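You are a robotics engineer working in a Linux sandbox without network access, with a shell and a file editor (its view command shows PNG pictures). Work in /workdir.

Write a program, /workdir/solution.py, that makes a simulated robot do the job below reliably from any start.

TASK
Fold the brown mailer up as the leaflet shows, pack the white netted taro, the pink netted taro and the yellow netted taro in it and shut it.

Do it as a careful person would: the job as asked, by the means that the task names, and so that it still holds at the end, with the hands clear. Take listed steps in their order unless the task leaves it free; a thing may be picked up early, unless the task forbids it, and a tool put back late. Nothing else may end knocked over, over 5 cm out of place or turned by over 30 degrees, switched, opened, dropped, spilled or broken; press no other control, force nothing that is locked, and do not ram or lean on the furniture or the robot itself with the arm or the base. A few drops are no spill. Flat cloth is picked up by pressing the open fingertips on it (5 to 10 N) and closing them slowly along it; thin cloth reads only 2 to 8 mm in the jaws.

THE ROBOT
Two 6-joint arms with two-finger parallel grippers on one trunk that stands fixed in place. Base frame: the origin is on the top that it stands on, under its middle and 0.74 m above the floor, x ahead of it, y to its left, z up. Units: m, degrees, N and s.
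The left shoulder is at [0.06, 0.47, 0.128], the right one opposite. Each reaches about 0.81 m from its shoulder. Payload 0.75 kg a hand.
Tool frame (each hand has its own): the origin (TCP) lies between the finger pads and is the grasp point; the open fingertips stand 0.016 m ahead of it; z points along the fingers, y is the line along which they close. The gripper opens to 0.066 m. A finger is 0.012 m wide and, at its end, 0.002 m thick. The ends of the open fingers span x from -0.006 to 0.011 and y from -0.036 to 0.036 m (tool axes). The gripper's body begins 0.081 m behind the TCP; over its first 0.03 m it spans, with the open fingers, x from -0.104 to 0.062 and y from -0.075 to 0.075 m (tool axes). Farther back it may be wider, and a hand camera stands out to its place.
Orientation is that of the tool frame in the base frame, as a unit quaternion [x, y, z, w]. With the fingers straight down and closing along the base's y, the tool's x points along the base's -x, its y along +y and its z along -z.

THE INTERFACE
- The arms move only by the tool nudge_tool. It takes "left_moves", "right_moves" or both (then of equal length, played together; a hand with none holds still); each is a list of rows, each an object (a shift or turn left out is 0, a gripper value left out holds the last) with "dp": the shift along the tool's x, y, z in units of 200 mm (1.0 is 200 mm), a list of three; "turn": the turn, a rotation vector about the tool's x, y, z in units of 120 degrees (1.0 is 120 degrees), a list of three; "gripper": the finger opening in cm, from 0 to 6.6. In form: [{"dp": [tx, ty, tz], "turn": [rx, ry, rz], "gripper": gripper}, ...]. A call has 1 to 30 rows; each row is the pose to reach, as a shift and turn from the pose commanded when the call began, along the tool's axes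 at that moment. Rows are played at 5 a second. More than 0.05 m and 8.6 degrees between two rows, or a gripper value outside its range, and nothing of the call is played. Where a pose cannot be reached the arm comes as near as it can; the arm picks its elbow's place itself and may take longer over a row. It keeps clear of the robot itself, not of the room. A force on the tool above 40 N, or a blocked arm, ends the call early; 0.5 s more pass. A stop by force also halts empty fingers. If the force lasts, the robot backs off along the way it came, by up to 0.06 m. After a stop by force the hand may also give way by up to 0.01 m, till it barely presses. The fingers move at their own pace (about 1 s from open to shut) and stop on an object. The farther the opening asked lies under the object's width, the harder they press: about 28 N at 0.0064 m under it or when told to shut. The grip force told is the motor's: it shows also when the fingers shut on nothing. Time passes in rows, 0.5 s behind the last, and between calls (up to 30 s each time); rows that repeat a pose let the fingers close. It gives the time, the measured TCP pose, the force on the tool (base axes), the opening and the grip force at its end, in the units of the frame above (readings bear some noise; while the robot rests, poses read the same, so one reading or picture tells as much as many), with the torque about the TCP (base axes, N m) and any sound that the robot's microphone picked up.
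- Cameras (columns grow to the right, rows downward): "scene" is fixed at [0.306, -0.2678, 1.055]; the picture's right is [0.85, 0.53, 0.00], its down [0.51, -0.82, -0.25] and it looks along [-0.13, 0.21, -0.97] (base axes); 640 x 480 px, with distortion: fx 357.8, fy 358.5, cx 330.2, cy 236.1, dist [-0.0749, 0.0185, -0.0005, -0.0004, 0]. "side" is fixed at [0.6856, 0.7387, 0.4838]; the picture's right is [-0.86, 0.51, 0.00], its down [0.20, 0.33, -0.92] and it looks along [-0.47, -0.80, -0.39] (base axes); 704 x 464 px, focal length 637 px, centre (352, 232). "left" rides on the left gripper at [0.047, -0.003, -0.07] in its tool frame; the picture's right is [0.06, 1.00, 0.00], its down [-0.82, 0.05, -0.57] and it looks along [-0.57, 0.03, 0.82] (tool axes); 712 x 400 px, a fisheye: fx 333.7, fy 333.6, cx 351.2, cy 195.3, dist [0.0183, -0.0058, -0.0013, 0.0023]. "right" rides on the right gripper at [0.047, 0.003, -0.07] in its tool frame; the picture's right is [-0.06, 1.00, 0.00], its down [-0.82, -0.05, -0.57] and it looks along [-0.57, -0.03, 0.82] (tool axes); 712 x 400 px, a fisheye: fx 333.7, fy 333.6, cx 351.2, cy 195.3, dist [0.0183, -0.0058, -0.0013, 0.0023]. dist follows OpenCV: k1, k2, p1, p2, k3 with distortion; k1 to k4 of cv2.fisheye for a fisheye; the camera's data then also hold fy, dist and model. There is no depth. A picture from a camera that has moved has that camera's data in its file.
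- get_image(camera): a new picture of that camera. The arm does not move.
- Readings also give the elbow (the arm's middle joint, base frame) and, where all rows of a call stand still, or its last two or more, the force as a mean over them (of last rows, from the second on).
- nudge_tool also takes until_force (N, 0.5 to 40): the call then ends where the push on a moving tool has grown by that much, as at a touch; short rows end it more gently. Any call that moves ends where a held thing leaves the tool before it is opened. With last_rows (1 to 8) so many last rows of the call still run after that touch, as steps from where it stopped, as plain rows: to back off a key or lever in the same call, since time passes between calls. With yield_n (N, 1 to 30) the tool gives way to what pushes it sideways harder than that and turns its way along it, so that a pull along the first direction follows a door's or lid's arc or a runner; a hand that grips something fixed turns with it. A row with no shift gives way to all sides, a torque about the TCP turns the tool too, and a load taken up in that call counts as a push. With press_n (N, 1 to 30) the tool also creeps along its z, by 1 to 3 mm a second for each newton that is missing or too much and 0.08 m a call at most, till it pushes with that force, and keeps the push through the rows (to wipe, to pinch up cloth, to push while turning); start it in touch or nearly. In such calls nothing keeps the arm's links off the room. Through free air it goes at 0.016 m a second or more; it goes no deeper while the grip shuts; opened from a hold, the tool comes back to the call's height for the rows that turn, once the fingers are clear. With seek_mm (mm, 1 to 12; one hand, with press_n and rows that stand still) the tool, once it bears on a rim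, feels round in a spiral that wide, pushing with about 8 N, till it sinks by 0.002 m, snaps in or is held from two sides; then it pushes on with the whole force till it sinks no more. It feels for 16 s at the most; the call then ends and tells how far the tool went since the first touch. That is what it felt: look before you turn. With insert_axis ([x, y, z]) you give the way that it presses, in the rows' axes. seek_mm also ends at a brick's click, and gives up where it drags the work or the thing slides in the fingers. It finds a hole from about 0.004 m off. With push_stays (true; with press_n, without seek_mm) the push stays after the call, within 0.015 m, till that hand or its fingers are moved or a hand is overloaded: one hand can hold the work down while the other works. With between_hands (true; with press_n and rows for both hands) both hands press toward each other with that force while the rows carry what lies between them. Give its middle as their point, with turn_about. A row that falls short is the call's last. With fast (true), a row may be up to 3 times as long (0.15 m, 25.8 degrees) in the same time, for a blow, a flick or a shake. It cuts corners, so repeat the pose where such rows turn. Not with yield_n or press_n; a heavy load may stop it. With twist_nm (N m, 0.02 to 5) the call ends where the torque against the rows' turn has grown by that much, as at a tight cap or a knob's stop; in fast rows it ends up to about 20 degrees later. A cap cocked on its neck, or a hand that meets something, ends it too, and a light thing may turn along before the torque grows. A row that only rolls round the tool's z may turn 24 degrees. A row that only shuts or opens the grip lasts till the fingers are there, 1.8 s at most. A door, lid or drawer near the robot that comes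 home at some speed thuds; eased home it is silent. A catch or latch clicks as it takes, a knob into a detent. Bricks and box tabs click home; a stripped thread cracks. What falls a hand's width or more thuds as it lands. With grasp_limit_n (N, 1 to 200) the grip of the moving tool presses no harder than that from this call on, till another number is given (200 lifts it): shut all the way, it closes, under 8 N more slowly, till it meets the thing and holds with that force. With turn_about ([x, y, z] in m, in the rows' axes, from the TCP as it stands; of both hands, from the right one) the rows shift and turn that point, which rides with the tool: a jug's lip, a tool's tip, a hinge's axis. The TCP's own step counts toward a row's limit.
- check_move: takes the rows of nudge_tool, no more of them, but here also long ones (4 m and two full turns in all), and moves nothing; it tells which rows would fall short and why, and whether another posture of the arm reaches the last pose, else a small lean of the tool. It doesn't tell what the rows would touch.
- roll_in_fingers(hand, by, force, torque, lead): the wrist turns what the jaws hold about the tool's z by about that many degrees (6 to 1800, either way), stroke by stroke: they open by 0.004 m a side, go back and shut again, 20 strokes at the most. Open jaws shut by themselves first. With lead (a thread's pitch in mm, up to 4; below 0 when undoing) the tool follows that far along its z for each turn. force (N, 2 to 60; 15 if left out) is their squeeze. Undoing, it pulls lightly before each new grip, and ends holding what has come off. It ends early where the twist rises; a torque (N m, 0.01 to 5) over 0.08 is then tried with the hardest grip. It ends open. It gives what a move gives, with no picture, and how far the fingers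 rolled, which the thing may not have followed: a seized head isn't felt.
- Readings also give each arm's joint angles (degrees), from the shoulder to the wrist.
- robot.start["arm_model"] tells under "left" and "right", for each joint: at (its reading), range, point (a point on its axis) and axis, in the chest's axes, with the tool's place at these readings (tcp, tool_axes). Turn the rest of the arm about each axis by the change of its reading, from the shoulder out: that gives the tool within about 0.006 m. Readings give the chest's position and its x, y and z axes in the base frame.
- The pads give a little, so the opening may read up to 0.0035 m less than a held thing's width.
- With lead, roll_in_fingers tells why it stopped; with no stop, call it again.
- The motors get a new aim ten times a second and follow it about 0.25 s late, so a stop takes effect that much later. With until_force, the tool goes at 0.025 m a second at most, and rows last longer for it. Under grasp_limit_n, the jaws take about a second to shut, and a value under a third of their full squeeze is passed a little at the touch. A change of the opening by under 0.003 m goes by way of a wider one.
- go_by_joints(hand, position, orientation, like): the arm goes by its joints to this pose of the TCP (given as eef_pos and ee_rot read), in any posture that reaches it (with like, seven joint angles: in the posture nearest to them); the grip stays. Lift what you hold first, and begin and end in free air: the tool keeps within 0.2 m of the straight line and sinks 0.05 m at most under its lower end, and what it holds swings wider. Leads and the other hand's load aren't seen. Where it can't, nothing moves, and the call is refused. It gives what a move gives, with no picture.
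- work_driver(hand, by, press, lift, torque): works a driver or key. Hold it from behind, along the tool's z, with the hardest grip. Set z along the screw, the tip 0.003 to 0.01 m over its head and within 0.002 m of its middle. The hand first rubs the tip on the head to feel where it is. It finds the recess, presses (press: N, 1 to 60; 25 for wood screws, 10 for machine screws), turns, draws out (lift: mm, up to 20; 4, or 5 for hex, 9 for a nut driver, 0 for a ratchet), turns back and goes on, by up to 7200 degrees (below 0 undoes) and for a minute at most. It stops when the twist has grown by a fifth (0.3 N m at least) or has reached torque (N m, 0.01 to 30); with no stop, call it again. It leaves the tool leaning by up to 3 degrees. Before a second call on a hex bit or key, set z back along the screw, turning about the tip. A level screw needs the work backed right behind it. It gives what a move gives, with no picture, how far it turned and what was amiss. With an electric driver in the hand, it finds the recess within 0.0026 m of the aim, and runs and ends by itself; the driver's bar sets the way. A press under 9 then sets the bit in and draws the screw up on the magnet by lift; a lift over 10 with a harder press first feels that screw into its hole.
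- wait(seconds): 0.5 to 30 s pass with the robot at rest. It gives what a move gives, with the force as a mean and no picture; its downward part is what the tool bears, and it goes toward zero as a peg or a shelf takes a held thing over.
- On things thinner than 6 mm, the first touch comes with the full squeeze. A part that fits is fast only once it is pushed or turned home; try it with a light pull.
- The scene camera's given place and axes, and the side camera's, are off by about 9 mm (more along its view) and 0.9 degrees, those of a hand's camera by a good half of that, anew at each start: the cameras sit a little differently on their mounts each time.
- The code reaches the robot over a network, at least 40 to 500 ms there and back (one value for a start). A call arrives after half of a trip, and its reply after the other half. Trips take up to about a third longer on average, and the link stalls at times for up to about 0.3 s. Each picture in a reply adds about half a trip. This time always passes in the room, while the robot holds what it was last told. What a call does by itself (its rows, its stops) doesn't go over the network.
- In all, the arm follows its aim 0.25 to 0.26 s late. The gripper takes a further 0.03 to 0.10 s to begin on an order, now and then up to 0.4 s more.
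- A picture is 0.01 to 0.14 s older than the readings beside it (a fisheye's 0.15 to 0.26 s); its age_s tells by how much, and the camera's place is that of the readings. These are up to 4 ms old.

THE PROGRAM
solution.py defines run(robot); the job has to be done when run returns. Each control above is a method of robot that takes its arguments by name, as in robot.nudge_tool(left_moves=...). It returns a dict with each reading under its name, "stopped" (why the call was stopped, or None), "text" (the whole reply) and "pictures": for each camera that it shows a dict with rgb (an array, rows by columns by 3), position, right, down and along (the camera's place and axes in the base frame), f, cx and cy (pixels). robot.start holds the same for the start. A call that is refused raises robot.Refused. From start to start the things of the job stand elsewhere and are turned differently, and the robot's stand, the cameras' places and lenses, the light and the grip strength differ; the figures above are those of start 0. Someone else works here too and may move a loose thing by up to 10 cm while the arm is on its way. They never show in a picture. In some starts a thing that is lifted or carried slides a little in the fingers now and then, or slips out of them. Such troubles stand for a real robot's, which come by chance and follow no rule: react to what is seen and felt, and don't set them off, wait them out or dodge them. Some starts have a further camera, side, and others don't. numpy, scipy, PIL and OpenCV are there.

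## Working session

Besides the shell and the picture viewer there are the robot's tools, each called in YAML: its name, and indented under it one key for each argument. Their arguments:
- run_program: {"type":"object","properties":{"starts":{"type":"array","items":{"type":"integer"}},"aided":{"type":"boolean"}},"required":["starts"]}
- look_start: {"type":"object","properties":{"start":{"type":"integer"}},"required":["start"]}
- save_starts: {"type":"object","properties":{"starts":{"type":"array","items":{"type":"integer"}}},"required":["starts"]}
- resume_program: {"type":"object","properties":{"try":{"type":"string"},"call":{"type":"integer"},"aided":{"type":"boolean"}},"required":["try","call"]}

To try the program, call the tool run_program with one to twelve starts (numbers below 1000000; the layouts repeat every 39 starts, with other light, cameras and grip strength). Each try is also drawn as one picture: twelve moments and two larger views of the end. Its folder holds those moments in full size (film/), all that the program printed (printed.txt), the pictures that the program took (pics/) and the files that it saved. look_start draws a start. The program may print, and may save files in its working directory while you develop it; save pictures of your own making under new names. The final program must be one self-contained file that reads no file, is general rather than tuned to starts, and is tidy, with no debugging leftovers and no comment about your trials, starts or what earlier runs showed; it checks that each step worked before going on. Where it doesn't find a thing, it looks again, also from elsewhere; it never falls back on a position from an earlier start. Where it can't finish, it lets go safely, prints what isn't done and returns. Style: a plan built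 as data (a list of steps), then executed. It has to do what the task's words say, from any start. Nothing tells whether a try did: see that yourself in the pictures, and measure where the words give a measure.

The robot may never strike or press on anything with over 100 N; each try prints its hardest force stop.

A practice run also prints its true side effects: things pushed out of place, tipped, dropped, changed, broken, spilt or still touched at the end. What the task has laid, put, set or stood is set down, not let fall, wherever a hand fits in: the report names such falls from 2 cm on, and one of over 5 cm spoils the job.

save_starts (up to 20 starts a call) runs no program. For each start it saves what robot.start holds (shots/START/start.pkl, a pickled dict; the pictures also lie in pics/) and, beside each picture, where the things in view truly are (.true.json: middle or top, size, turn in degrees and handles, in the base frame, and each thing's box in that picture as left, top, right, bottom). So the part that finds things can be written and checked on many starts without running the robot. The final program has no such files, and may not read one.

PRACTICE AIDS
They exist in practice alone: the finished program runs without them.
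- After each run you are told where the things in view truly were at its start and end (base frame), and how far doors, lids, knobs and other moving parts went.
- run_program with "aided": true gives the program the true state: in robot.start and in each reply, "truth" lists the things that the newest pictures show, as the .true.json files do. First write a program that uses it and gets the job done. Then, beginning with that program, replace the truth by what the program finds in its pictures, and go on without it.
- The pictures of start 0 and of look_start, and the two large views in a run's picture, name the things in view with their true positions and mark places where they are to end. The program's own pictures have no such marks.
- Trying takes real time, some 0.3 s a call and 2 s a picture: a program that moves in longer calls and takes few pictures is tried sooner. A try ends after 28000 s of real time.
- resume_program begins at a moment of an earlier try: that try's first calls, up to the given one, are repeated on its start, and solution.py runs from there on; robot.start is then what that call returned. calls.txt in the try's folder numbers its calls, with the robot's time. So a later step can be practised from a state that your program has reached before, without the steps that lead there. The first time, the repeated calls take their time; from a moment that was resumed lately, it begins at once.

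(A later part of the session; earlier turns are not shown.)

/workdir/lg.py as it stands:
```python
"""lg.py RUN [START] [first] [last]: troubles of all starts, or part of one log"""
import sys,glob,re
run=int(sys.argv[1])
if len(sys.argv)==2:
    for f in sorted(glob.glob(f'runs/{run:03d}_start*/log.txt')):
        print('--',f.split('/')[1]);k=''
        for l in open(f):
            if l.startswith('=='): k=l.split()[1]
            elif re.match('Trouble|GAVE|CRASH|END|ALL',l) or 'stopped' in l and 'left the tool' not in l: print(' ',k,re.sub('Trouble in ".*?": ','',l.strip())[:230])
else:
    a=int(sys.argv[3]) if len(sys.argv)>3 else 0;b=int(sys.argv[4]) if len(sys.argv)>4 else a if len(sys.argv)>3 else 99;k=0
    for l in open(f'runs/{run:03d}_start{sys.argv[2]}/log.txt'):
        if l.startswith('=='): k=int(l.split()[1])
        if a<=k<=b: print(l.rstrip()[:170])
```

run_program:
  starts: [1,6,7,16,19,29]
  aided: true

```text
start 1: the program ran to its end; ended at 1389 s after 936 calls; force stops 0; side effects: none; picture: runs/049_start1/film.png
truly, at the start (base frame, m): brown mailer middle [0.25, 0.028, 0.002], turned 62.0 degrees; white netted taro middle [0.185, -0.227, 0.017], turned 179.0 degrees; brown mailer inside top [0.247, 0.03, 0.003], turned 62.0 degrees; pink netted taro middle [0.104, -0.348, 0.017], turned -179.0 degrees; yellow netted taro middle [0.266, 0.283, 0.018], turned -177.0 degrees; brown mailer right front ear middle [0.383, 0.093, 0.002], turned to -0.0 degrees (shut 90.0, open 0.0); brown mailer right outer wall middle [0.312, 0.143, 0.002], turned to -0.0 degrees (shut 90.0, open 0.0); brown mailer right wall top middle [0.329, 0.173, 0.002], turned to 0.0 degrees (shut 90.0, open 0.0); brown mailer right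 inner wall middle [0.345, 0.204, 0.002], turned to 0.0 degrees (shut 90.0, open 0.0); brown mailer front wall middle [0.327, -0.013, 0.002], turned to 0.0 degrees (shut 90.0, open 0.0); brown mailer right back ear middle [0.231, 0.175, 0.002], turned to 0.0 degrees (shut 90.0, open 0.0); brown mailer back wall middle [0.173, 0.07, 0.002], turned to -0.0 degrees (shut 90.0, open 0.0); brown mailer right lid wing middle [0.149, 0.209, 0.002], turned to 0.0 degrees (shut 90.0, open 0.0); brown mailer left front ear middle [0.269, -0.118, 0.002], turned to -0.0 degrees (shut 90.0, open 0.0); brown mailer left outer wall middle [0.188, -0.086, 0.002], turned to -0.0 degrees (shut 90.0, open 0.0); brown mailer lid middle [0.097, 0.111, 0.002], turned to -0.0 degrees (shut 90.0, open 0.0)
truly, at the end (base frame, m): brown mailer middle [0.257, 0.004, 0.002], turned 87.0 degrees; white netted taro middle [0.259, -0.059, 0.02], turned 168.0 degrees; brown mailer inside top [0.253, 0.004, 0.003], turned 87.0 degrees; pink netted taro middle [0.237, 0.006, 0.02], turned 178.0 degrees; yellow netted taro middle [0.272, 0.047, 0.021], turned -175.0 degrees; brown mailer right wall top middle [0.263, 0.099, 0.065], turned to 86.9 degrees (shut 90.0, open 0.0); brown mailer left wall top middle [0.252, -0.091, 0.065], turned to 81.7 degrees (shut 90.0, open 0.0); brown mailer right outer wall middle [0.263, 0.102, 0.033], turned to 89.6 degrees (shut 90.0, open 0.0); brown mailer right back ear middle [0.232, 0.1, 0.031], turned to 89.5 degrees (shut 90.0, open 0.0); brown mailer right inner wall middle [0.263, 0.095, 0.034], turned to 92.4 degrees (shut 90.0, open 0.0); brown mailer right lid wing middle [0.262, 0.091, 0.039], turned to 89.1 degrees (shut 90.0, open 0.0); brown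 mailer left outer wall middle [0.252, -0.095, 0.033], turned to 89.6 degrees (shut 90.0, open 0.0); brown mailer right front ear middle [0.297, 0.096, 0.034], turned to 89.5 degrees (shut 90.0, open 0.0); brown mailer left front ear middle [0.286, -0.093, 0.034], turned to 89.5 degrees (shut 90.0, open 0.0); brown mailer left inner wall middle [0.252, -0.088, 0.035], turned to 97.6 degrees (shut 90.0, open 0.0); brown mailer left lid wing middle [0.251, -0.084, 0.039], turned to 89.1 degrees (shut 90.0, open 0.0)
truly, parts that move: brown mailer right front ear turns from 90 (shut) to 0 (open) degrees: -0 at the start, -20.3 to 143.3 on the way, 89.5 at the end; brown mailer right outer wall turns from 90 (shut) to 0 (open) degrees: -0 at the start, -0 to 90.4 on the way, 89.6 at the end; brown mailer right wall top turns from 90 (shut) to 0 (open) degrees: 0 at the start, 0 to 95.5 on the way, 86.9 at the end; brown mailer right inner wall turns from 90 (shut) to 0 (open) degrees: 0 at the start, 0 to 109.5 on the way, 92.4 at the end; brown mailer front wall turns from 90 (shut) to 0 (open) degrees: 0 at the start, 0 to 145.3 on the way, 85 at the end; brown mailer right back ear turns from 90 (shut) to 0 (open) degrees: 0 at the start, -44.1 to 144 on the way, 89.5 at the end; brown mailer back wall turns from 90 (shut) to 0 (open) degrees: -0 at the start, -0.5 to 149.5 on the way, 91.2 at the end; brown mailer right lid wing turns from 90 (shut) to 0 (open) degrees: 0 at the start, 0 to 141 on the way, 89.1 at the end

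start 6: the program ran to its end; ended at 1497 s after 923 calls; force stops 0; side effects: none; picture: runs/049_start6/film.png
truly, at the start (base frame, m): brown mailer middle [0.242, -0.009, 0.002], turned 87.0 degrees; white netted taro middle [0.17, -0.352, 0.017], turned 163.0 degrees; brown mailer inside top [0.238, -0.009, 0.003], turned 87.0 degrees; pink netted taro middle [0.031, -0.23, 0.017], turned 146.0 degrees; yellow netted taro middle [0.046, 0.275, 0.018], turned 176.0 degrees; brown mailer front wall middle [0.329, -0.014, 0.002], turned to 0.0 degrees (shut 90.0, open 0.0); brown mailer left front ear middle [0.321, -0.134, 0.002], turned to -0.0 degrees (shut 90.0, open 0.0); brown mailer right front ear middle [0.335, 0.105, 0.002], turned to -0.0 degrees (shut 90.0, open 0.0); brown mailer back wall middle [0.154, -0.004, 0.002], turned to -0.0 degrees (shut 90.0, open 0.0); brown mailer left outer wall middle [0.234, -0.139, 0.002], turned to -0.0 degrees (shut 90.0, open 0.0); brown mailer right outer wall middle [0.249, 0.12, 0.002], turned to -0.0 degrees (shut 90.0, open 0.0); brown mailer left wall top middle [0.232, -0.174, 0.002], turned to 0.0 degrees (shut 90.0, open 0.0); brown mailer right wall top middle [0.251, 0.155, 0.002], turned to 0.0 degrees (shut 90.0, open 0.0); brown mailer left back ear middle [0.148, -0.124, 0.002], turned to 0.0 degrees (shut 90.0, open 0.0); brown mailer right back ear middle [0.162, 0.115, 0.002], turned to 0.0 degrees (shut 90.0, open 0.0); brown mailer left inner wall middle [0.23, -0.208, 0.002], turned to 0.0 degrees (shut 90.0, open 0.0)
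truly, at the end (base frame, m): brown mailer middle [0.243, 0.006, 0.002], turned 87.0 degrees; white netted taro middle [0.24, -0.061, 0.02], turned 162.0 degrees; brown mailer inside top [0.239, 0.006, 0.003], turned 87.0 degrees; pink netted taro middle [0.223, 0.01, 0.02], turned 174.0 degrees; yellow netted taro middle [0.253, 0.062, 0.021], turned -173.0 degrees; brown mailer right wall top middle [0.249, 0.101, 0.065], turned to 85.0 degrees (shut 90.0, open 0.0); brown mailer left wall top middle [0.237, -0.089, 0.065], turned to 78.3 degrees (shut 90.0, open 0.0); brown mailer right outer wall middle [0.249, 0.104, 0.033], turned to 89.6 degrees (shut 90.0, open 0.0); brown mailer right back ear middle [0.218, 0.102, 0.031], turned to 89.5 degrees (shut 90.0, open 0.0); brown mailer right inner wall middle [0.249, 0.097, 0.034], turned to 94.3 degrees (shut 90.0, open 0.0); brown mailer right lid wing middle [0.248, 0.093, 0.039], turned to 89.1 degrees (shut 90.0, open 0.0); brown mailer right front ear middle [0.284, 0.099, 0.034], turned to 89.5 degrees (shut 90.0, open 0.0); brown mailer left outer wall middle [0.237, -0.093, 0.033], turned to 89.7 degrees (shut 90.0, open 0.0); brown mailer left front ear middle [0.272, -0.091, 0.034], turned to 89.5 degrees (shut 90.0, open 0.0); brown mailer left inner wall middle [0.238, -0.086, 0.035], turned to 100.9 degrees (shut 90.0, open 0.0); brown mailer left lid wing middle [0.237, -0.082, 0.039], turned to 89.1 degrees (shut 90.0, open 0.0)
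truly, parts that move: brown mailer front wall turns from 90 (shut) to 0 (open) degrees: 0 at the start, 0 to 145.6 on the way, 83.7 at the end; brown mailer left front ear turns from 90 (shut) to 0 (open) degrees: -0 at the start, -21 to 143.2 on the way, 89.5 at the end; brown mailer right front ear turns from 90 (shut) to 0 (open) degrees: -0 at the start, -21 to 144.9 on the way, 89.5 at the end; brown mailer back wall turns from 90 (shut) to 0 (open) degrees: -0 at the start, -1.2 to 148 on the way, 91.2 at the end; brown mailer left outer wall turns from 90 (shut) to 0 (open) degrees: -0 at the start, -0 to 90.4 on the way, 89.7 at the end; brown mailer right outer wall turns from 90 (shut) to 0 (open) degrees: -0 at the start, -0 to 90.4 on the way, 89.6 at the end; brown mailer left wall top turns from 90 (shut) to 0 (open) degrees: 0 at the start, 0 to 79.8 on the way, 78.3 at the end; brown mailer right wall top turns from 90 (shut) to 0 (open) degrees: 0 at the start, 0 to 88.9 on the way, 85 at the end

start 7: the program ran to its end; ended at 1866 s after 954 calls; force stops 0; side effects: none; picture: runs/049_start7/film.png
truly, at the start (base frame, m): brown mailer middle [0.194, 0.028, 0.002], turned 112.0 degrees; white netted taro middle [0.277, -0.233, 0.017], turned 173.0 degrees; brown mailer inside top [0.19, 0.026, 0.003], turned 112.0 degrees; pink netted taro middle [0.049, -0.259, 0.017], turned 152.0 degrees; yellow netted taro middle [0.284, 0.383, 0.018], turned 163.0 degrees; brown mailer left inner wall middle [0.268, -0.157, 0.002], turned to 0.0 degrees (shut 90.0, open 0.0); brown mailer left wall top middle [0.255, -0.125, 0.002], turned to 0.0 degrees (shut 90.0, open 0.0); brown mailer left front ear middle [0.319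, -0.051, 0.002], turned to -0.0 degrees (shut 90.0, open 0.0); brown mailer front wall middle [0.275, 0.06, 0.002], turned to 0.0 degrees (shut 90.0, open 0.0); brown mailer left outer wall middle [0.242, -0.093, 0.002], turned to -0.0 degrees (shut 90.0, open 0.0); brown mailer right front ear middle [0.23, 0.171, 0.002], turned to -0.0 degrees (shut 90.0, open 0.0); brown mailer left back ear middle [0.158, -0.116, 0.002], turned to 0.0 degrees (shut 90.0, open 0.0); brown mailer right outer wall middle [0.145, 0.149, 0.002], turned to -0.0 degrees (shut 90.0, open 0.0); brown mailer right wall top middle [0.133, 0.181, 0.002], turned to 0.0 degrees (shut 90.0, open 0.0); brown mailer right inner wall middle [0.12, 0.213, 0.002], turned to 0.0 degrees (shut 90.0, open 0.0); brown mailer back wall middle [0.112, -0.005, 0.002], turned to -0.0 degrees (shut 90.0, open 0.0)
truly, at the end (base frame, m): brown mailer middle [0.253, -0.001, 0.002], turned 87.0 degrees; white netted taro middle [0.258, -0.066, 0.02], turned 170.0 degrees; brown mailer inside top [0.249, -0.001, 0.003], turned 87.0 degrees; pink netted taro middle [0.24, 0.002, 0.02], turned 159.0 degrees; yellow netted taro middle [0.264, 0.062, 0.021], turned -179.0 degrees; brown mailer right wall top middle [0.257, 0.094, 0.065], turned to 80.2 degrees (shut 90.0, open 0.0); brown mailer left wall top middle [0.248, -0.097, 0.065], turned to 88.1 degrees (shut 90.0, open 0.0); brown mailer right outer wall middle [0.257, 0.097, 0.033], turned to 89.6 degrees (shut 90.0, open 0.0); brown mailer left outer wall middle [0.248, -0.1, 0.033], turned to 89.6 degrees (shut 90.0, open 0.0); brown mailer right back ear middle [0.226, 0.095, 0.031], turned to 89.5 degrees (shut 90.0, open 0.0); brown mailer left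 front ear middle [0.282, -0.098, 0.033], turned to 89.5 degrees (shut 90.0, open 0.0); brown mailer right inner wall middle [0.257, 0.09, 0.035], turned to 99.0 degrees (shut 90.0, open 0.0); brown mailer right front ear middle [0.29, 0.092, 0.033], turned to 89.5 degrees (shut 90.0, open 0.0); brown mailer right lid wing middle [0.256, 0.086, 0.039], turned to 89.1 degrees (shut 90.0, open 0.0); brown mailer left inner wall middle [0.248, -0.093, 0.034], turned to 91.2 degrees (shut 90.0, open 0.0); brown mailer left lid wing middle [0.248, -0.089, 0.039], turned to 89.1 degrees (shut 90.0, open 0.0)
truly, parts that move: brown mailer left inner wall turns from 90 (shut) to 0 (open) degrees: 0 at the start, 0 to 110.5 on the way, 91.2 at the end; brown mailer left wall top turns from 90 (shut) to 0 (open) degrees: 0 at the start, 0 to 98 on the way, 88.1 at the end; brown mailer left front ear turns from 90 (shut) to 0 (open) degrees: -0 at the start, -21.8 to 145.2 on the way, 89.5 at the end; brown mailer front wall turns from 90 (shut) to 0 (open) degrees: 0 at the start, -0.6 to 145.9 on the way, 86.3 at the end; brown mailer left outer wall turns from 90 (shut) to 0 (open) degrees: -0 at the start, -0 to 90.4 on the way, 89.6 at the end; brown mailer right front ear turns from 90 (shut) to 0 (open) degrees: -0 at the start, -21.8 to 142.1 on the way, 89.5 at the end; brown mailer left back ear turns from 90 (shut) to 0 (open) degrees: 0 at the start, -30.3 to 141.5 on the way, 89.5 at the end; brown mailer right outer wall turns from 90 (shut) to 0 (open) degrees: -0 at the start, -0 to 90.4 on the way, 89.6 at the end

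start 16: the program ran to its end; ended at 1634 s after 940 calls; force stops 0; side effects: none; picture: runs/049_start16/film.png
truly, at the start (base frame, m): brown mailer middle [0.17, -0.066, 0.002], turned 78.0 degrees; white netted taro middle [0.219, -0.407, 0.017], turned 147.0 degrees; brown mailer inside top [0.166, -0.065, 0.003], turned 78.0 degrees; pink netted taro middle [0.005, -0.288, 0.017], turned 165.0 degrees; yellow netted taro middle [0.016, 0.196, 0.018], turned -164.0 degrees; brown mailer left front ear middle [0.23, -0.201, 0.002], turned to -0.0 degrees (shut 90.0, open 0.0); brown mailer left inner wall middle [0.129, -0.261, 0.002], turned to 0.0 degrees (shut 90.0, open 0.0); brown mailer left wall top middle [0.136, -0.227, 0.002], turned to 0.0 degrees (shut 90.0, open 0.0); brown mailer left outer wall middle [0.143, -0.193, 0.002], turned to -0.0 degrees (shut 90.0, open 0.0)
truly, at the end (base frame, m): brown mailer middle [0.235, 0.0, 0.002], turned 89.0 degrees; white netted taro middle [0.242, -0.053, 0.02], turned 173.0 degrees; brown mailer inside top [0.231, 0.0, 0.003], turned 89.0 degrees; pink netted taro middle [0.219, 0.005, 0.02], turned 170.0 degrees; yellow netted taro middle [0.242, 0.062, 0.021], turned -180.0 degrees; brown mailer left wall top middle [0.234, -0.095, 0.065], turned to 88.7 degrees (shut 90.0, open 0.0); brown mailer right wall top middle [0.236, 0.096, 0.065], turned to 81.6 degrees (shut 90.0, open 0.0); brown mailer left outer wall middle [0.234, -0.098, 0.033], turned to 89.6 degrees (shut 90.0, open 0.0); brown mailer right outer wall middle [0.236, 0.099, 0.033], turned to 89.6 degrees (shut 90.0, open 0.0); brown mailer left front ear middle [0.268, -0.095, 0.034], turned to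 89.5 degrees (shut 90.0, open 0.0); brown mailer right front ear middle [0.27, 0.095, 0.034], turned to 89.5 degrees (shut 90.0, open 0.0); brown mailer left inner wall middle [0.234, -0.091, 0.034], turned to 90.7 degrees (shut 90.0, open 0.0); brown mailer right inner wall middle [0.236, 0.092, 0.035], turned to 97.7 degrees (shut 90.0, open 0.0); brown mailer left lid wing middle [0.233, -0.087, 0.039], turned to 89.1 degrees (shut 90.0, open 0.0); brown mailer right lid wing middle [0.235, 0.088, 0.039], turned to 89.1 degrees (shut 90.0, open 0.0); brown mailer right back ear middle [0.205, 0.096, 0.031], turned to 89.5 degrees (shut 90.0, open 0.0)
truly, parts that move: brown mailer left front ear turns from 90 (shut) to 0 (open) degrees: -0 at the start, -22 to 144 on the way, 89.5 at the end; brown mailer left inner wall turns from 90 (shut) to 0 (open) degrees: 0 at the start, 0 to 100.8 on the way, 90.7 at the end; brown mailer left wall top turns from 90 (shut) to 0 (open) degrees: 0 at the start, 0 to 95 on the way, 88.7 at the end; brown mailer left outer wall turns from 90 (shut) to 0 (open) degrees: -0 at the start, -0.1 to 90.4 on the way, 89.6 at the end; brown mailer right inner wall turns from 90 (shut) to 0 (open) degrees: 0 at the start, 0 to 100.7 on the way, 97.7 at the end; brown mailer right wall top turns from 90 (shut) to 0 (open) degrees: 0 at the start, 0 to 96.4 on the way, 81.6 at the end; brown mailer right outer wall turns from 90 (shut) to 0 (open) degrees: -0 at the start, -0 to 90.4 on the way, 89.6 at the end; brown mailer right back ear turns from 90 (shut) to 0 (open) degrees: 0 at the start, -34 to 142.9 on the way, 89.5 at the end

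start 19: the program ran to its end; ended at 1440 s after 898 calls; force stops 0; side effects: none; picture: runs/049_start19/film.png
truly, at the start (base frame, m): brown mailer middle [0.211, 0.009, 0.002], turned 110.0 degrees; white netted taro middle [0.28, -0.223, 0.017], turned -164.0 degrees; brown mailer inside top [0.207, 0.007, 0.003], turned 110.0 degrees; pink netted taro middle [0.005, -0.225, 0.017], turned 168.0 degrees; yellow netted taro middle [0.169, 0.331, 0.018], turned -155.0 degrees; brown mailer right front ear middle [0.252, 0.151, 0.002], turned to -0.0 degrees (shut 90.0, open 0.0); brown mailer front wall middle [0.293, 0.038, 0.002], turned to -0.0 degrees (shut 90.0, open 0.0); brown mailer left inner wall middle [0.279, -0.179, 0.002], turned to -0.0 degrees (shut 90.0, open 0.0); brown mailer right outer wall middle [0.167, 0.131, 0.002], turned to 0.0 degrees (shut 90.0, open 0.0); brown mailer left wall top middle [0.267, -0.147, 0.002], turned to -0.0 degrees (shut 90.0, open 0.0); brown mailer left outer wall middle [0.255, -0.114, 0.002], turned to -0.0 degrees (shut 90.0, open 0.0); brown mailer right wall top middle [0.155, 0.164, 0.002], turned to -0.0 degrees (shut 90.0, open 0.0); brown mailer left front ear middle [0.333, -0.075, 0.002], turned to -0.0 degrees (shut 90.0, open 0.0); brown mailer right inner wall middle [0.143, 0.196, 0.002], turned to -0.0 degrees (shut 90.0, open 0.0); brown mailer left back ear middle [0.17, -0.134, 0.002], turned to 0.0 degrees (shut 90.0, open 0.0); brown mailer right back ear middle [0.089, 0.092, 0.002], turned to 0.0 degrees (shut 90.0, open 0.0)
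truly, at the end (base frame, m): brown mailer middle [0.256, 0.003, 0.002], turned 88.0 degrees; white netted taro middle [0.257, -0.049, 0.02], turned 176.0 degrees; brown mailer inside top [0.252, 0.003, 0.003], turned 88.0 degrees; pink netted taro middle [0.238, 0.004, 0.02], turned 174.0 degrees; yellow netted taro middle [0.267, 0.055, 0.021], turned -176.0 degrees; brown mailer right wall top middle [0.258, 0.098, 0.065], turned to 80.0 degrees (shut 90.0, open 0.0); brown mailer left wall top middle [0.253, -0.092, 0.065], turned to 79.8 degrees (shut 90.0, open 0.0); brown mailer right outer wall middle [0.258, 0.101, 0.033], turned to 89.6 degrees (shut 90.0, open 0.0); brown mailer left outer wall middle [0.253, -0.095, 0.033], turned to 89.6 degrees (shut 90.0, open 0.0); brown mailer left front ear middle [0.287, -0.093, 0.034], turned to 89.5 degrees (shut 90.0, open 0.0); brown mailer right back ear middle [0.227, 0.099, 0.031], turned to 89.5 degrees (shut 90.0, open 0.0); brown mailer right inner wall middle [0.258, 0.094, 0.035], turned to 99.3 degrees (shut 90.0, open 0.0); brown mailer right front ear middle [0.293, 0.097, 0.034], turned to 89.5 degrees (shut 90.0, open 0.0); brown mailer left inner wall middle [0.253, -0.088, 0.035], turned to 99.4 degrees (shut 90.0, open 0.0); brown mailer right lid wing middle [0.257, 0.09, 0.039], turned to 89.1 degrees (shut 90.0, open 0.0); brown mailer left lid wing middle [0.252, -0.084, 0.039], turned to 89.1 degrees (shut 90.0, open 0.0)
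truly, parts that move: brown mailer right front ear turns from 90 (shut) to 0 (open) degrees: -0 at the start, -16 to 143.1 on the way, 89.5 at the end; brown mailer front wall turns from 90 (shut) to 0 (open) degrees: -0 at the start, -0 to 143.8 on the way, 84.4 at the end; brown mailer left inner wall turns from 90 (shut) to 0 (open) degrees: -0 at the start, -0 to 109.6 on the way, 99.4 at the end; brown mailer right outer wall turns from 90 (shut) to 0 (open) degrees: 0 at the start, -0.2 to 90.4 on the way, 89.6 at the end; brown mailer left wall top turns from 90 (shut) to 0 (open) degrees: -0 at the start, -0 to 91.1 on the way, 79.8 at the end; brown mailer left outer wall turns from 90 (shut) to 0 (open) degrees: -0 at the start, -0.2 to 90.4 on the way, 89.6 at the end; brown mailer right wall top turns from 90 (shut) to 0 (open) degrees: -0 at the start, -0 to 93.1 on the way, 80 at the end; brown mailer left front ear turns from 90 (shut) to 0 (open) degrees: -0 at the start, -16 to 142.4 on the way, 89.5 at the end

start 29: the program ran to its end; ended at 389 s after 294 calls; force stops 0; side effects: none; picture: runs/049_start29/film.png
truly, at the start (base frame, m): brown mailer middle [0.208, 0.131, 0.002], turned 62.0 degrees; white netted taro middle [0.141, -0.241, 0.017], turned 179.0 degrees; brown mailer inside top [0.205, 0.133, 0.003], turned 62.0 degrees; pink netted taro middle [0.029, -0.135, 0.017], turned 165.0 degrees; yellow netted taro middle [0.309, 0.372, 0.018], turned -165.0 degrees; brown mailer left front ear middle [0.228, -0.015, 0.002], turned to -0.0 degrees (shut 90.0, open 0.0); brown mailer front wall middle [0.286, 0.09, 0.002], turned to 0.0 degrees (shut 90.0, open 0.0); brown mailer left outer wall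 middle [0.147, 0.017, 0.002], turned to -0.0 degrees (shut 90.0, open 0.0); brown mailer left wall top middle [0.13, -0.014, 0.002], turned to 0.0 degrees (shut 90.0, open 0.0); brown mailer left inner wall middle [0.114, -0.044, 0.002], turned to 0.0 degrees (shut 90.0, open 0.0); brown mailer right front ear middle [0.341, 0.196, 0.002], turned to -0.0 degrees (shut 90.0, open 0.0); brown mailer right inner wall middle [0.303, 0.307, 0.002], turned to 0.0 degrees (shut 90.0, open 0.0); brown mailer left back ear middle [0.075, 0.067, 0.002], turned to 0.0 degrees (shut 90.0, open 0.0); brown mailer back wall middle [0.131, 0.173, 0.002], turned to -0.0 degrees (shut 90.0, open 0.0); brown mailer right wall top middle [0.286, 0.277, 0.002], turned to 0.0 degrees (shut 90.0, open 0.0); brown mailer right outer wall middle [0.27, 0.246, 0.002], turned to -0.0 degrees (shut 90.0, open 0.0)
truly, at the end (base frame, m): brown mailer middle [0.33, 0.007, 0.002], turned 90.0 degrees; white netted taro middle [0.075, -0.257, 0.017], turned 174.0 degrees; brown mailer inside top [0.326, 0.007, 0.003], turned 90.0 degrees; pink netted taro middle [0.255, -0.491, 0.017], turned 177.0 degrees; yellow netted taro middle [0.258, 0.49, 0.018], turned 178.0 degrees; brown mailer right inner wall middle [0.331, 0.206, 0.002], turned to -0.1 degrees (shut 90.0, open 0.0); brown mailer left inner wall middle [0.329, -0.192, 0.003], turned to -0.0 degrees (shut 90.0, open 0.0); brown mailer right wall top middle [0.331, 0.172, 0.002], turned to 0.9 degrees (shut 90.0, open 0.0); brown mailer left wall top middle [0.33, -0.158, 0.002], turned to 0.5 degrees (shut 90.0, open 0.0); brown mailer right back ear middle [0.244, 0.127, 0.002], turned to 0.1 degrees (shut 90.0, open 0.0); brown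 mailer right outer wall middle [0.331, 0.137, 0.002], turned to 0.0 degrees (shut 90.0, open 0.0); brown mailer left back ear middle [0.243, -0.112, 0.002], turned to 1.2 degrees (shut 90.0, open 0.0); brown mailer left outer wall middle [0.33, -0.123, 0.002], turned to 0.7 degrees (shut 90.0, open 0.0); brown mailer right front ear middle [0.394, 0.127, 0.031], turned to -1.1 degrees (shut 90.0, open 0.0); brown mailer right lid wing middle [0.156, 0.118, 0.002], turned to 0.4 degrees (shut 90.0, open 0.0); brown mailer left front ear middle [0.392, -0.113, 0.031], turned to 0.3 degrees (shut 90.0, open 0.0)
truly, parts that move: brown mailer left front ear turns from 90 (shut) to 0 (open) degrees: -0 at the start, -1.3 to 0.3 on the way, 0.3 at the end; brown mailer front wall turns from 90 (shut) to 0 (open) degrees: 0 at the start, -0.2 to 135.2 on the way, 78.4 at the end; brown mailer left outer wall turns from 90 (shut) to 0 (open) degrees: -0 at the start, -0 to 1.3 on the way, 0.7 at the end; brown mailer left wall top turns from 90 (shut) to 0 (open) degrees: 0 at the start, 0 to 0.5 on the way, 0.5 at the end; brown mailer left inner wall turns from 90 (shut) to 0 (open) degrees: 0 at the start, 0 to 0 on the way, -0 at the end; brown mailer right front ear turns from 90 (shut) to 0 (open) degrees: -0 at the start, -1.1 to 0.1 on the way, -1.1 at the end; brown mailer right inner wall turns from 90 (shut) to 0 (open) degrees: 0 at the start, -0.1 to 0 on the way, -0.1 at the end; brown mailer left back ear turns from 90 (shut) to 0 (open) degrees: 0 at the start, 0 to 1.2 on the way, 1.2 at the end
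```

```bash
cd /workdir && python lg.py 49; python lg.py 49 29 7 9
```

```text
-- 049_start1
  24 ALL DONE
  24 END {'fe+': 90, 'o+': 90, 't+': 87, 'i+': 92, 'front': 85, 'be+': 90, 'back': 91, 'w+': 89, 'fe-': 90, 'o-': 90, 'lid': 91, 'i-': 98, 't-': 82, 'tuck': 88, 'be-': 90, 'w-': 89} ['(-62 -5 81)', '(1 20 91)', '(44 -12 98)']
-- 049_start16
  24 ALL DONE
  24 END {'fe-': 90, 'i-': 91, 't-': 89, 'o-': 90, 'i+': 98, 't+': 82, 'o+': 90, 'be+': 90, 'fe+': 90, 'w+': 89, 'front': 85, 'be-': 90, 'back': 91, 'lid': 91, 'w-': 89, 'tuck': 88} ['(-53 -8 84)', '(4 16 81)', '(62 -6 91)']
-- 049_start19
  24 ALL DONE
  24 END {'fe+': 90, 'front': 84, 'i-': 99, 'o+': 90, 't-': 80, 'o-': 90, 't+': 80, 'fe-': 90, 'i+': 99, 'be-': 90, 'be+': 90, 'w-': 89, 'back': 91, 'lid': 91, 'w+': 89, 'tuck': 88} ['(-52 -3 88)', '(1 18 86)', '(52 -10 96)']
-- 049_start29
  9 the right arm cannot follow the move from [418. -44. 146.]
  9 the right arm cannot follow the move from [417. -44. 146.]
  9 the right arm cannot follow the move from [417. -44. 146.]
  9 the right arm cannot follow the move from [417. -44. 146.]
  9 GAVE UP 9
  9 END {'fe-': 0, 'front': 78, 'o-': 1, 't-': 0, 'i-': 0, 'fe+': -1, 'i+': 0, 'be-': 1, 'back': 0, 't+': 1, 'o+': 0, 'be+': 0, 'w+': 0, 'lid': 0, 'tuck': 0, 'w-': 1} ['(-265 254 84)', '(-498 73 87)', '(483 74 88)']
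-- 049_start6
  24 row 1 steps farther than a row can; nothing moved
  24 ALL DONE
  24 END {'front': 84, 'fe-': 90, 'fe+': 90, 'back': 91, 'o-': 90, 'o+': 90, 't-': 78, 't+': 85, 'be-': 90, 'be+': 90, 'i-': 101, 'i+': 94, 'w+': 89, 'lid': 91, 'w-': 89, 'tuck': 88} ['(-67 -1 75)', '(3 20 87)', '(57 -7 100)']
-- 049_start7
  24 EXC Failed('a move was stopped: a hand is held back') ['shut:1380', 'go:290']
  24 a move was stopped: a hand is held back
  24 ALL DONE
  24 END {'i-': 91, 't-': 88, 'fe-': 90, 'front': 86, 'o-': 90, 'fe+': 90, 'be-': 90, 'o+': 90, 't+': 80, 'i+': 99, 'back': 91, 'w-': 89, 'be+': 90, 'lid': 91, 'w+': 89, 'tuck': 88} ['(-64 -8 83)', '(3 13 72)', '(64 -8 94)']
== 7 slide the mailer to the table's edge
[dragged #211] d(22 29 -13) |e(-2 -4 6) F(4 2 9) g8 |e(16 11 6) F(-1 8 8) g9
[look (304 20 79) #225] d(0 0 -0)
[dragged #234] d(10 8 -4) |e(1 -6 6) F(6 4 6) g9 |e(10 11 6) F(-3 10 10) g8
[look (330 1 90) #248] d(-0 0 0)
== 8 fold up the front wall
[front #257] d(7 0 2) front=135 |e(2 -0 2) F(0 1 6) g2
[look (331 8 90) #270] d(-0 -0 -0) front=78
== 9 make the front wall stay upright
EXC Failed('the right arm cannot follow the move from [418. -44. ['set_front:1125', 'hold_front:885', 'enter:336']
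Trouble in "make the front wall stay upright": the right arm cannot follow the move from [418. -44. 146.]
[look (331 8 90) #276] d(-0 -0 -0)
EXC Failed('the right arm cannot follow the move from [417. -44. ['set_front:1125', 'hold_front:885', 'enter:336']
Trouble in "make the front wall stay upright": the right arm cannot follow the move from [417. -44. 146.]
[look (331 8 90) #282] d(0 -0 -0)
EXC Failed('the right arm cannot follow the move from [417. -44. ['set_front:1125', 'hold_front:885', 'enter:336']
Trouble in "make the front wall stay upright": the right arm cannot follow the move from [417. -44. 146.]
[look (331 8 90) #288] d(0 -0 -0)
EXC Failed('the right arm cannot follow the move from [417. -44. ['set_front:1125', 'hold_front:885', 'enter:336']
Trouble in "make the front wall stay upright": the right arm cannot follow the move from [417. -44. 146.]
[look (331 8 90) #294] d(-0 -0 -0)
GAVE UP 9
END {'fe-': 0, 'front': 78, 'o-': 1, 't-': 0, 'i-': 0, 'fe+': -1, 'i+': 0, 'be-': 1, 'back': 0, 't+': 1, 'o+': 0, 'be+': 0, 'w+': 0, 'lid': 0, 'tuck': 0, 'w-': 1} ['(-265
```

View /workdir/runs/049_start6/film.png

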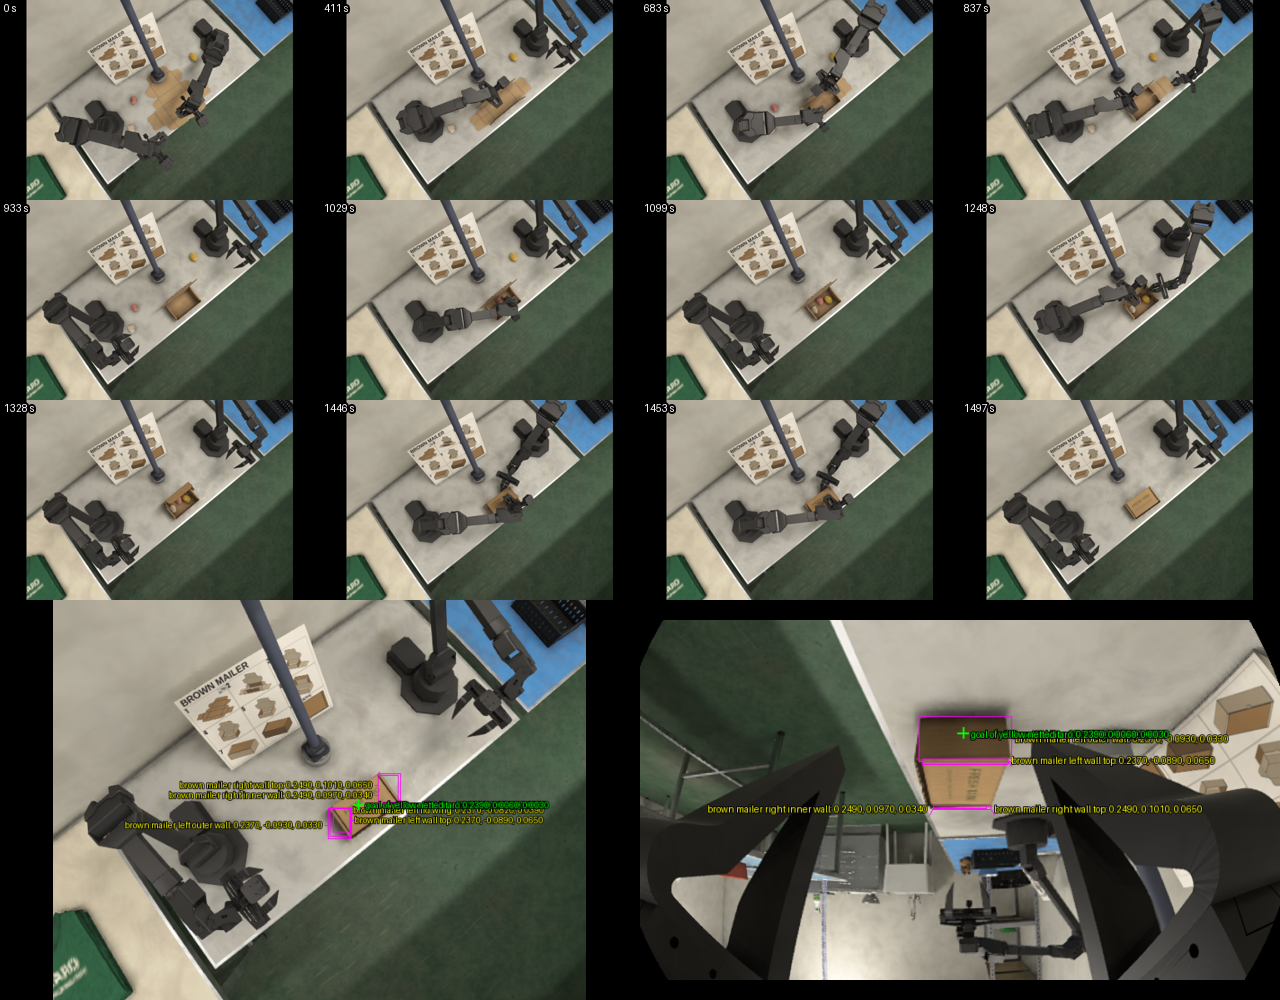

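```bash
cd /workdir && python lg.py 49 6 16 24; echo; python lg.py 49 7 24; sed -n 1376,1382p solution.py
```

```text
== 16 roll over and lock the right side wall
[look (246 6 90) #389] d(-0 0 -0) back=90
[under #397] d(6 -1 0) t8 |e(-2 -2 -2) F(-3 4 2) g0
[dwelt #402] d(2 -5 1) fe-=89 o-=89 t-=78 be-=89 i-=83 |e(-0 3 -3) F(-5 1 1) g34
[rolled #404] d(1 -4 -0) t-=69 i-=109 |e(3 3 1) F(9 -3 -1) g11
[squeezed #407] d(-1 -4 -0) |e(1 2 1) F(4 3 5) g9
[stroke #410] d(-1 -5 -0) t-=72 |e(1 1 2) F(3 4 8) g9
[stroke #413] d(-1 -5 0) |e(1 1 2) F(2 3 8) g9
[stroke #416] d(-1 -5 0) t-=75 i-=105 |e(1 -0 2) F(5 2 6) g9
[stroke #419] d(-1 -5 0) |e(1 -1 3) F(4 2 8) g9
[squeezed #425] d(-3 -5 -0) t2 |e(-1 -2 -1) F(7 -4 0) g8
[stroke #428] d(-2 -4 -0) t2 |e(-0 -1 1) F(3 -1 3) g8
[stroke #431] d(-1 -4 -0) t1 |e(0 -1 4) F(-1 -0 5) g8
[stroke #434] d(-1 -4 -0) |e(0 -1 5) F(1 0 11) g8
[stroke #437] d(-1 -4 -0) |e(0 -1 8) F(-3 1 13) g8
[squeezed #443] d(-1 -5 0) |e(0 -0 1) F(0 -1 5) g8
[stroke #446] d(-1 -5 0) |e(0 -0 4) F(0 -1 12) g8
[stroke #449] d(-1 -5 0) |e(1 -0 7) F(-2 0 14) g8
[stroke #452] d(-1 -5 0) |e(1 -0 9) F(-3 1 18) g8
[stroke #455] d(-1 -5 -0) |e(1 -1 12) F(-4 2 21) g8
   #457 heard: click, click
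[opened #459] d(-1 -5 0) t-=79 i-=101 |e(0 2 -2) F(-5 4 0) g31
[seat #469] d(-1 -5 0) |e(1 2 7) F(1 0 14) g0
[look (251 5 90) #486] d(-0 -0 -0)
== 17 roll over and lock the left side wall
[look (253 9 89) #498] d(-0 -1 0) t1
[under #506] d(-6 0 0) t9 |e(1 -3 1) F(3 3 2) g0
[dwelt #511] d(-3 -1 0) t1 fe+=89 o+=89 t+=89 be+=90 i+=68 |e(-1 4 -3) F(4 3 1) g34
   #512 stopped stopped in row 3 (left hand): the held thing left the tool; the commanded pose is now the measured one
   #513 stopped stopped in row 1 (left hand): the held thing left the tool; the commanded pose is now the measured one
[rolled #514] d(-3 -2 0) t1 t+=75 i+=104 |e(0 0 0) F(1 1 0) g12
[squeezed #517] d(-3 -2 -0) t1 |e(-0 -0 -0) F(-0 0 1) g9
[stroke #520] d(-3 -3 -0) t1 |e(-1 -1 3) F(-1 1 3) g9
[stroke #523] d(-4 -3 -0) t1 |e(-1 -1 5) F(1 0 4) g9
   #525 heard: click, click
[stroke #526] d(-4 -3 -0) t1 t+=80 i+=100 |e(-2 -2 7) F(2 1 7) g9
[opened #530] d(-3 -2 -0) t1 |e(-1 -1 3) F(6 3 0) g30
[seat #540] d(-3 -3 0) t+=85 i+=94 |e(-1 -2 6) F(-1 0 15) g0
[look (255 6 90) #557] d(-0 -1 0)
== 18 pack the white taro
   white 0.82 err(0 -1 11)
   white 0.81 err(0 -1 11)
[gripped 0 #576] d(-0 -1 0) |e(1 -1 0) F(2 -2 -1) g38
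[look (255 6 89) #581] d(-0 -1 -0)
[down #589] d(-0 -1 -0) |e(1 -0 2) F(3 -2 6) g38
   white 0.88 err(0 2 6)
[look (255 6 89) #603] d(-0 -1 -0)
== 19 pack the pink taro
   pink 0.94 err(1 2 4)
   pink 0.94 err(1 2 4)
[gripped 0 #620] d(-0 -1 -0) |e(2 -3 2) F(1 1 -0) g38
[look (255 6 89) #625] d(-0 -1 -0)
[down #633] d(-0 -1 -0) |e(0 1 2) F(3 -2 5) g38
   pink 0.98 err(4 2 17)
[look (255 6 89) #647] d(-0 -1 -0)
== 20 pack the yellow taro
   yellow 0.97 err(1 -2 -2)
   yellow 0.97 err(1 -2 -2)
[gripped 0 #663] d(-0 -0 -0) |e(-1 -0 1) F(-5 -3 1) g42
[look (255 6 89) #668] d(-0 -0 -0)
[down #674] d(-0 -0 -0) |e(-0 0 2) F(-0 -1 4) g42
   yellow 0.99 err(3 -2 0)
[look (255 6 89) #688] d(-0 -0 -0)
== 21 fold in the right wing of the lid
[look (246 0 90) #708] d(0 -0 -0)
[look (247 -2 90) #720] d(-0 -1 -0)
[wing #729] d(2 2 0) w-=141 |e(-1 -4 -1) F(-3 2 0) g0
[look (243 -0 90) #744] d(0 -1 -0) w-=84
== 22 fold in the left wing of the lid
[look (243 -0 90) #756] d(0 -1 -0)
[wing #765] d(-3 -0 -1) w+=142 |e(1 -5 -1) F(3 1 1) g0
[look (241 -1 90) #780] d(0 -1 -0) w+=85
== 23 bend the tuck flap
[tuck #790] d(-1 18 -1) t1 lid=12 tuck=85 |e(0 -4 -2) F(1 -1 2) g2
[look (225 -2 91) #802] d(0 -1 -0) lid=1 tuck=43
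== 24 shut the lid
[look (242 2 91) #822] d(0 -0 -0)
[over #829] d(-0 -0 -0) w+=88 lid=41 w-=88 tuck=76 |e(-0 -6 3) F(-7 4 2) g53
   #844 stopped stopped in row 2 (right hand): the held thing left the tool; the commanded pose is now the measured one
   #845 stopped stopped in row 1 (right hand): the held thing left the tool; the commanded pose is now the measured one
   #846 stopped stopped in row 2 (right hand): the held thing left the tool; the commanded pose is now the measured one
EXC Refused('row 1 steps farther than a row can; nothing moved') ['shut:1369', 'go:288', 'move:271', 'call:249']
Trouble in "shut the lid": row 1 steps farther than a row can; nothing moved
[look (245 1 88) #869] d(0 -0 -0) w+=85 lid=24 w-=84 tuck=70
[over #876] d(0 -0 -0) w+=88 lid=39 w-=88 tuck=85 |e(-2 -3 1) F(-7 3 -1) g53
   #888 stopped stopped in row 2 (right hand): the held thing left the tool; the commanded pose is now the measured one
[bend3 #895] d(2 -6 -2) lid=49 tuck=127 |e(0 0 0) F(3 -1 -0) g43
[bend4 #897] d(3 -4 -1) lid=57 tuck=119 |e(1 -0 1) F(-7 6 1) g42
[bend5 #900] d(2 -4 -1) lid=64 |e(-1 -1 -0) F(10 -8 2) g42
[down0 #902] d(3 -4 -1) lid=61 tuck=99 |e(4 9 3) F(9 -4 5) g66
[down2 #905] d(4 -4 -2) lid=79 |e(4 7 4) F(8 -3 4) g66
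[down4 #908] d(4 -5 -2) lid=91 tuck=88 |e(5 6 3) F(-1 -0 5) g65
[look (249 5 87) !w+-7 !lid-5 !w--12 #923] d(-0 -1 -0)
ALL DONE
END {'front': 84, 'fe-': 90, 'fe+': 90, 'back': 91, 'o-': 90, 'o+': 90, 't-': 78, 't+': 85, 'be-': 90, 'be+': 90, 'i-': 101, 'i+': 94, 'w+': 89, 'lid': 91, 'w-': 89, 'tuc

== 24 shut the lid
[look (239 -1 91) !i-+8 !t--7 #830] d(-0 0 -0)
[over #835] d(-1 4 0) lid=39 w+=88 tuck=77 |e(-0 -1 6) F(-6 2 3) g53
[bend3 #854] d(-1 -8 -2) lid=46 tuck=129 |e(-0 0 0) F(-0 0 0) g43
   #858 stopped stopped in row 1 (right hand): the held thing left the tool; the commanded pose is now the measured one
[bend4 #859] d(-1 -8 -2) lid=55 |e(0 0 0) F(-3 2 -1) g40
[bend5 #864] d(-2 -6 -3) w-=88 lid=63 tuck=126 |e(-1 0 -1) F(4 -3 4) g42
[down0 #866] d(-0 -6 -3) tuck=89 |e(0 8 1) F(9 -5 2) g66
[down2 #869] d(1 -7 -3) lid=79 tuck=70 |e(0 6 4) F(6 -3 3) g66
[down4 #872] d(3 -8 -3) lid=84 tuck=46 |e(2 5 11) F(-3 1 13) g66
[look (249 2 88) !i-+8 !t--7 !w--11 !w+-12 !tuck+28 #887] d(-1 -0 -0) lid=54 tuck=62
[over #893] d(-1 -0 -0) |e(0 -4 -1) F(-5 2 -1) g54
[bend3 #913] d(-3 9 -0) lid=69 tuck=120 |e(-1 0 -0) F(-11 -5 3) g41
[bend4 #916] d(-3 9 0) lid=75 tuck=116 |e(-0 0 -1) F(7 -15 2) g41
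[bend5 #921] d(-4 9 -0) |e(0 4 -1) F(9 -10 -0) g42
[down0 #923] d(-2 0 -1) tuck=100 |e(6 19 -1) F(10 -6 0) g66
[down2 #926] d(-1 -0 -1) lid=78 |e(7 19 3) F(6 -4 3) g66
[down4 #929] d(-1 -0 -1) lid=91 tuck=88 |e(6 19 3) F(3 -1 4) g66
EXC Failed('a move was stopped: a hand is held back') ['shut:1380', 'go:290']
Trouble in "shut the lid": a move was stopped: a hand is held back
[look (249 1 87) !i-+8 !t--7 !w--12 !lid-5 !w+-12 #954] d(-1 0 -0)
ALL DONE
END {'i-': 91, 't-': 88, 'fe-': 90, 'front': 86, 'o-': 90, 'fe+': 90, 'be-': 90, 'o+': 90, 't+': 80, 'i+': 99, 'back': 91, 'w-': 89, 'be+': 90, 'lid': 91, 'w+': 89, 'tuck
        arms.wait(15)
        self.fold.update(lid=90, tuck=90)
        arms.go({holder: away})
        arms[hand].pressing = False
        arms.go({hand: [shift(0, 0, 70) @ arms[hand].aim]}, step=10)
        self.park(*HANDS)
```

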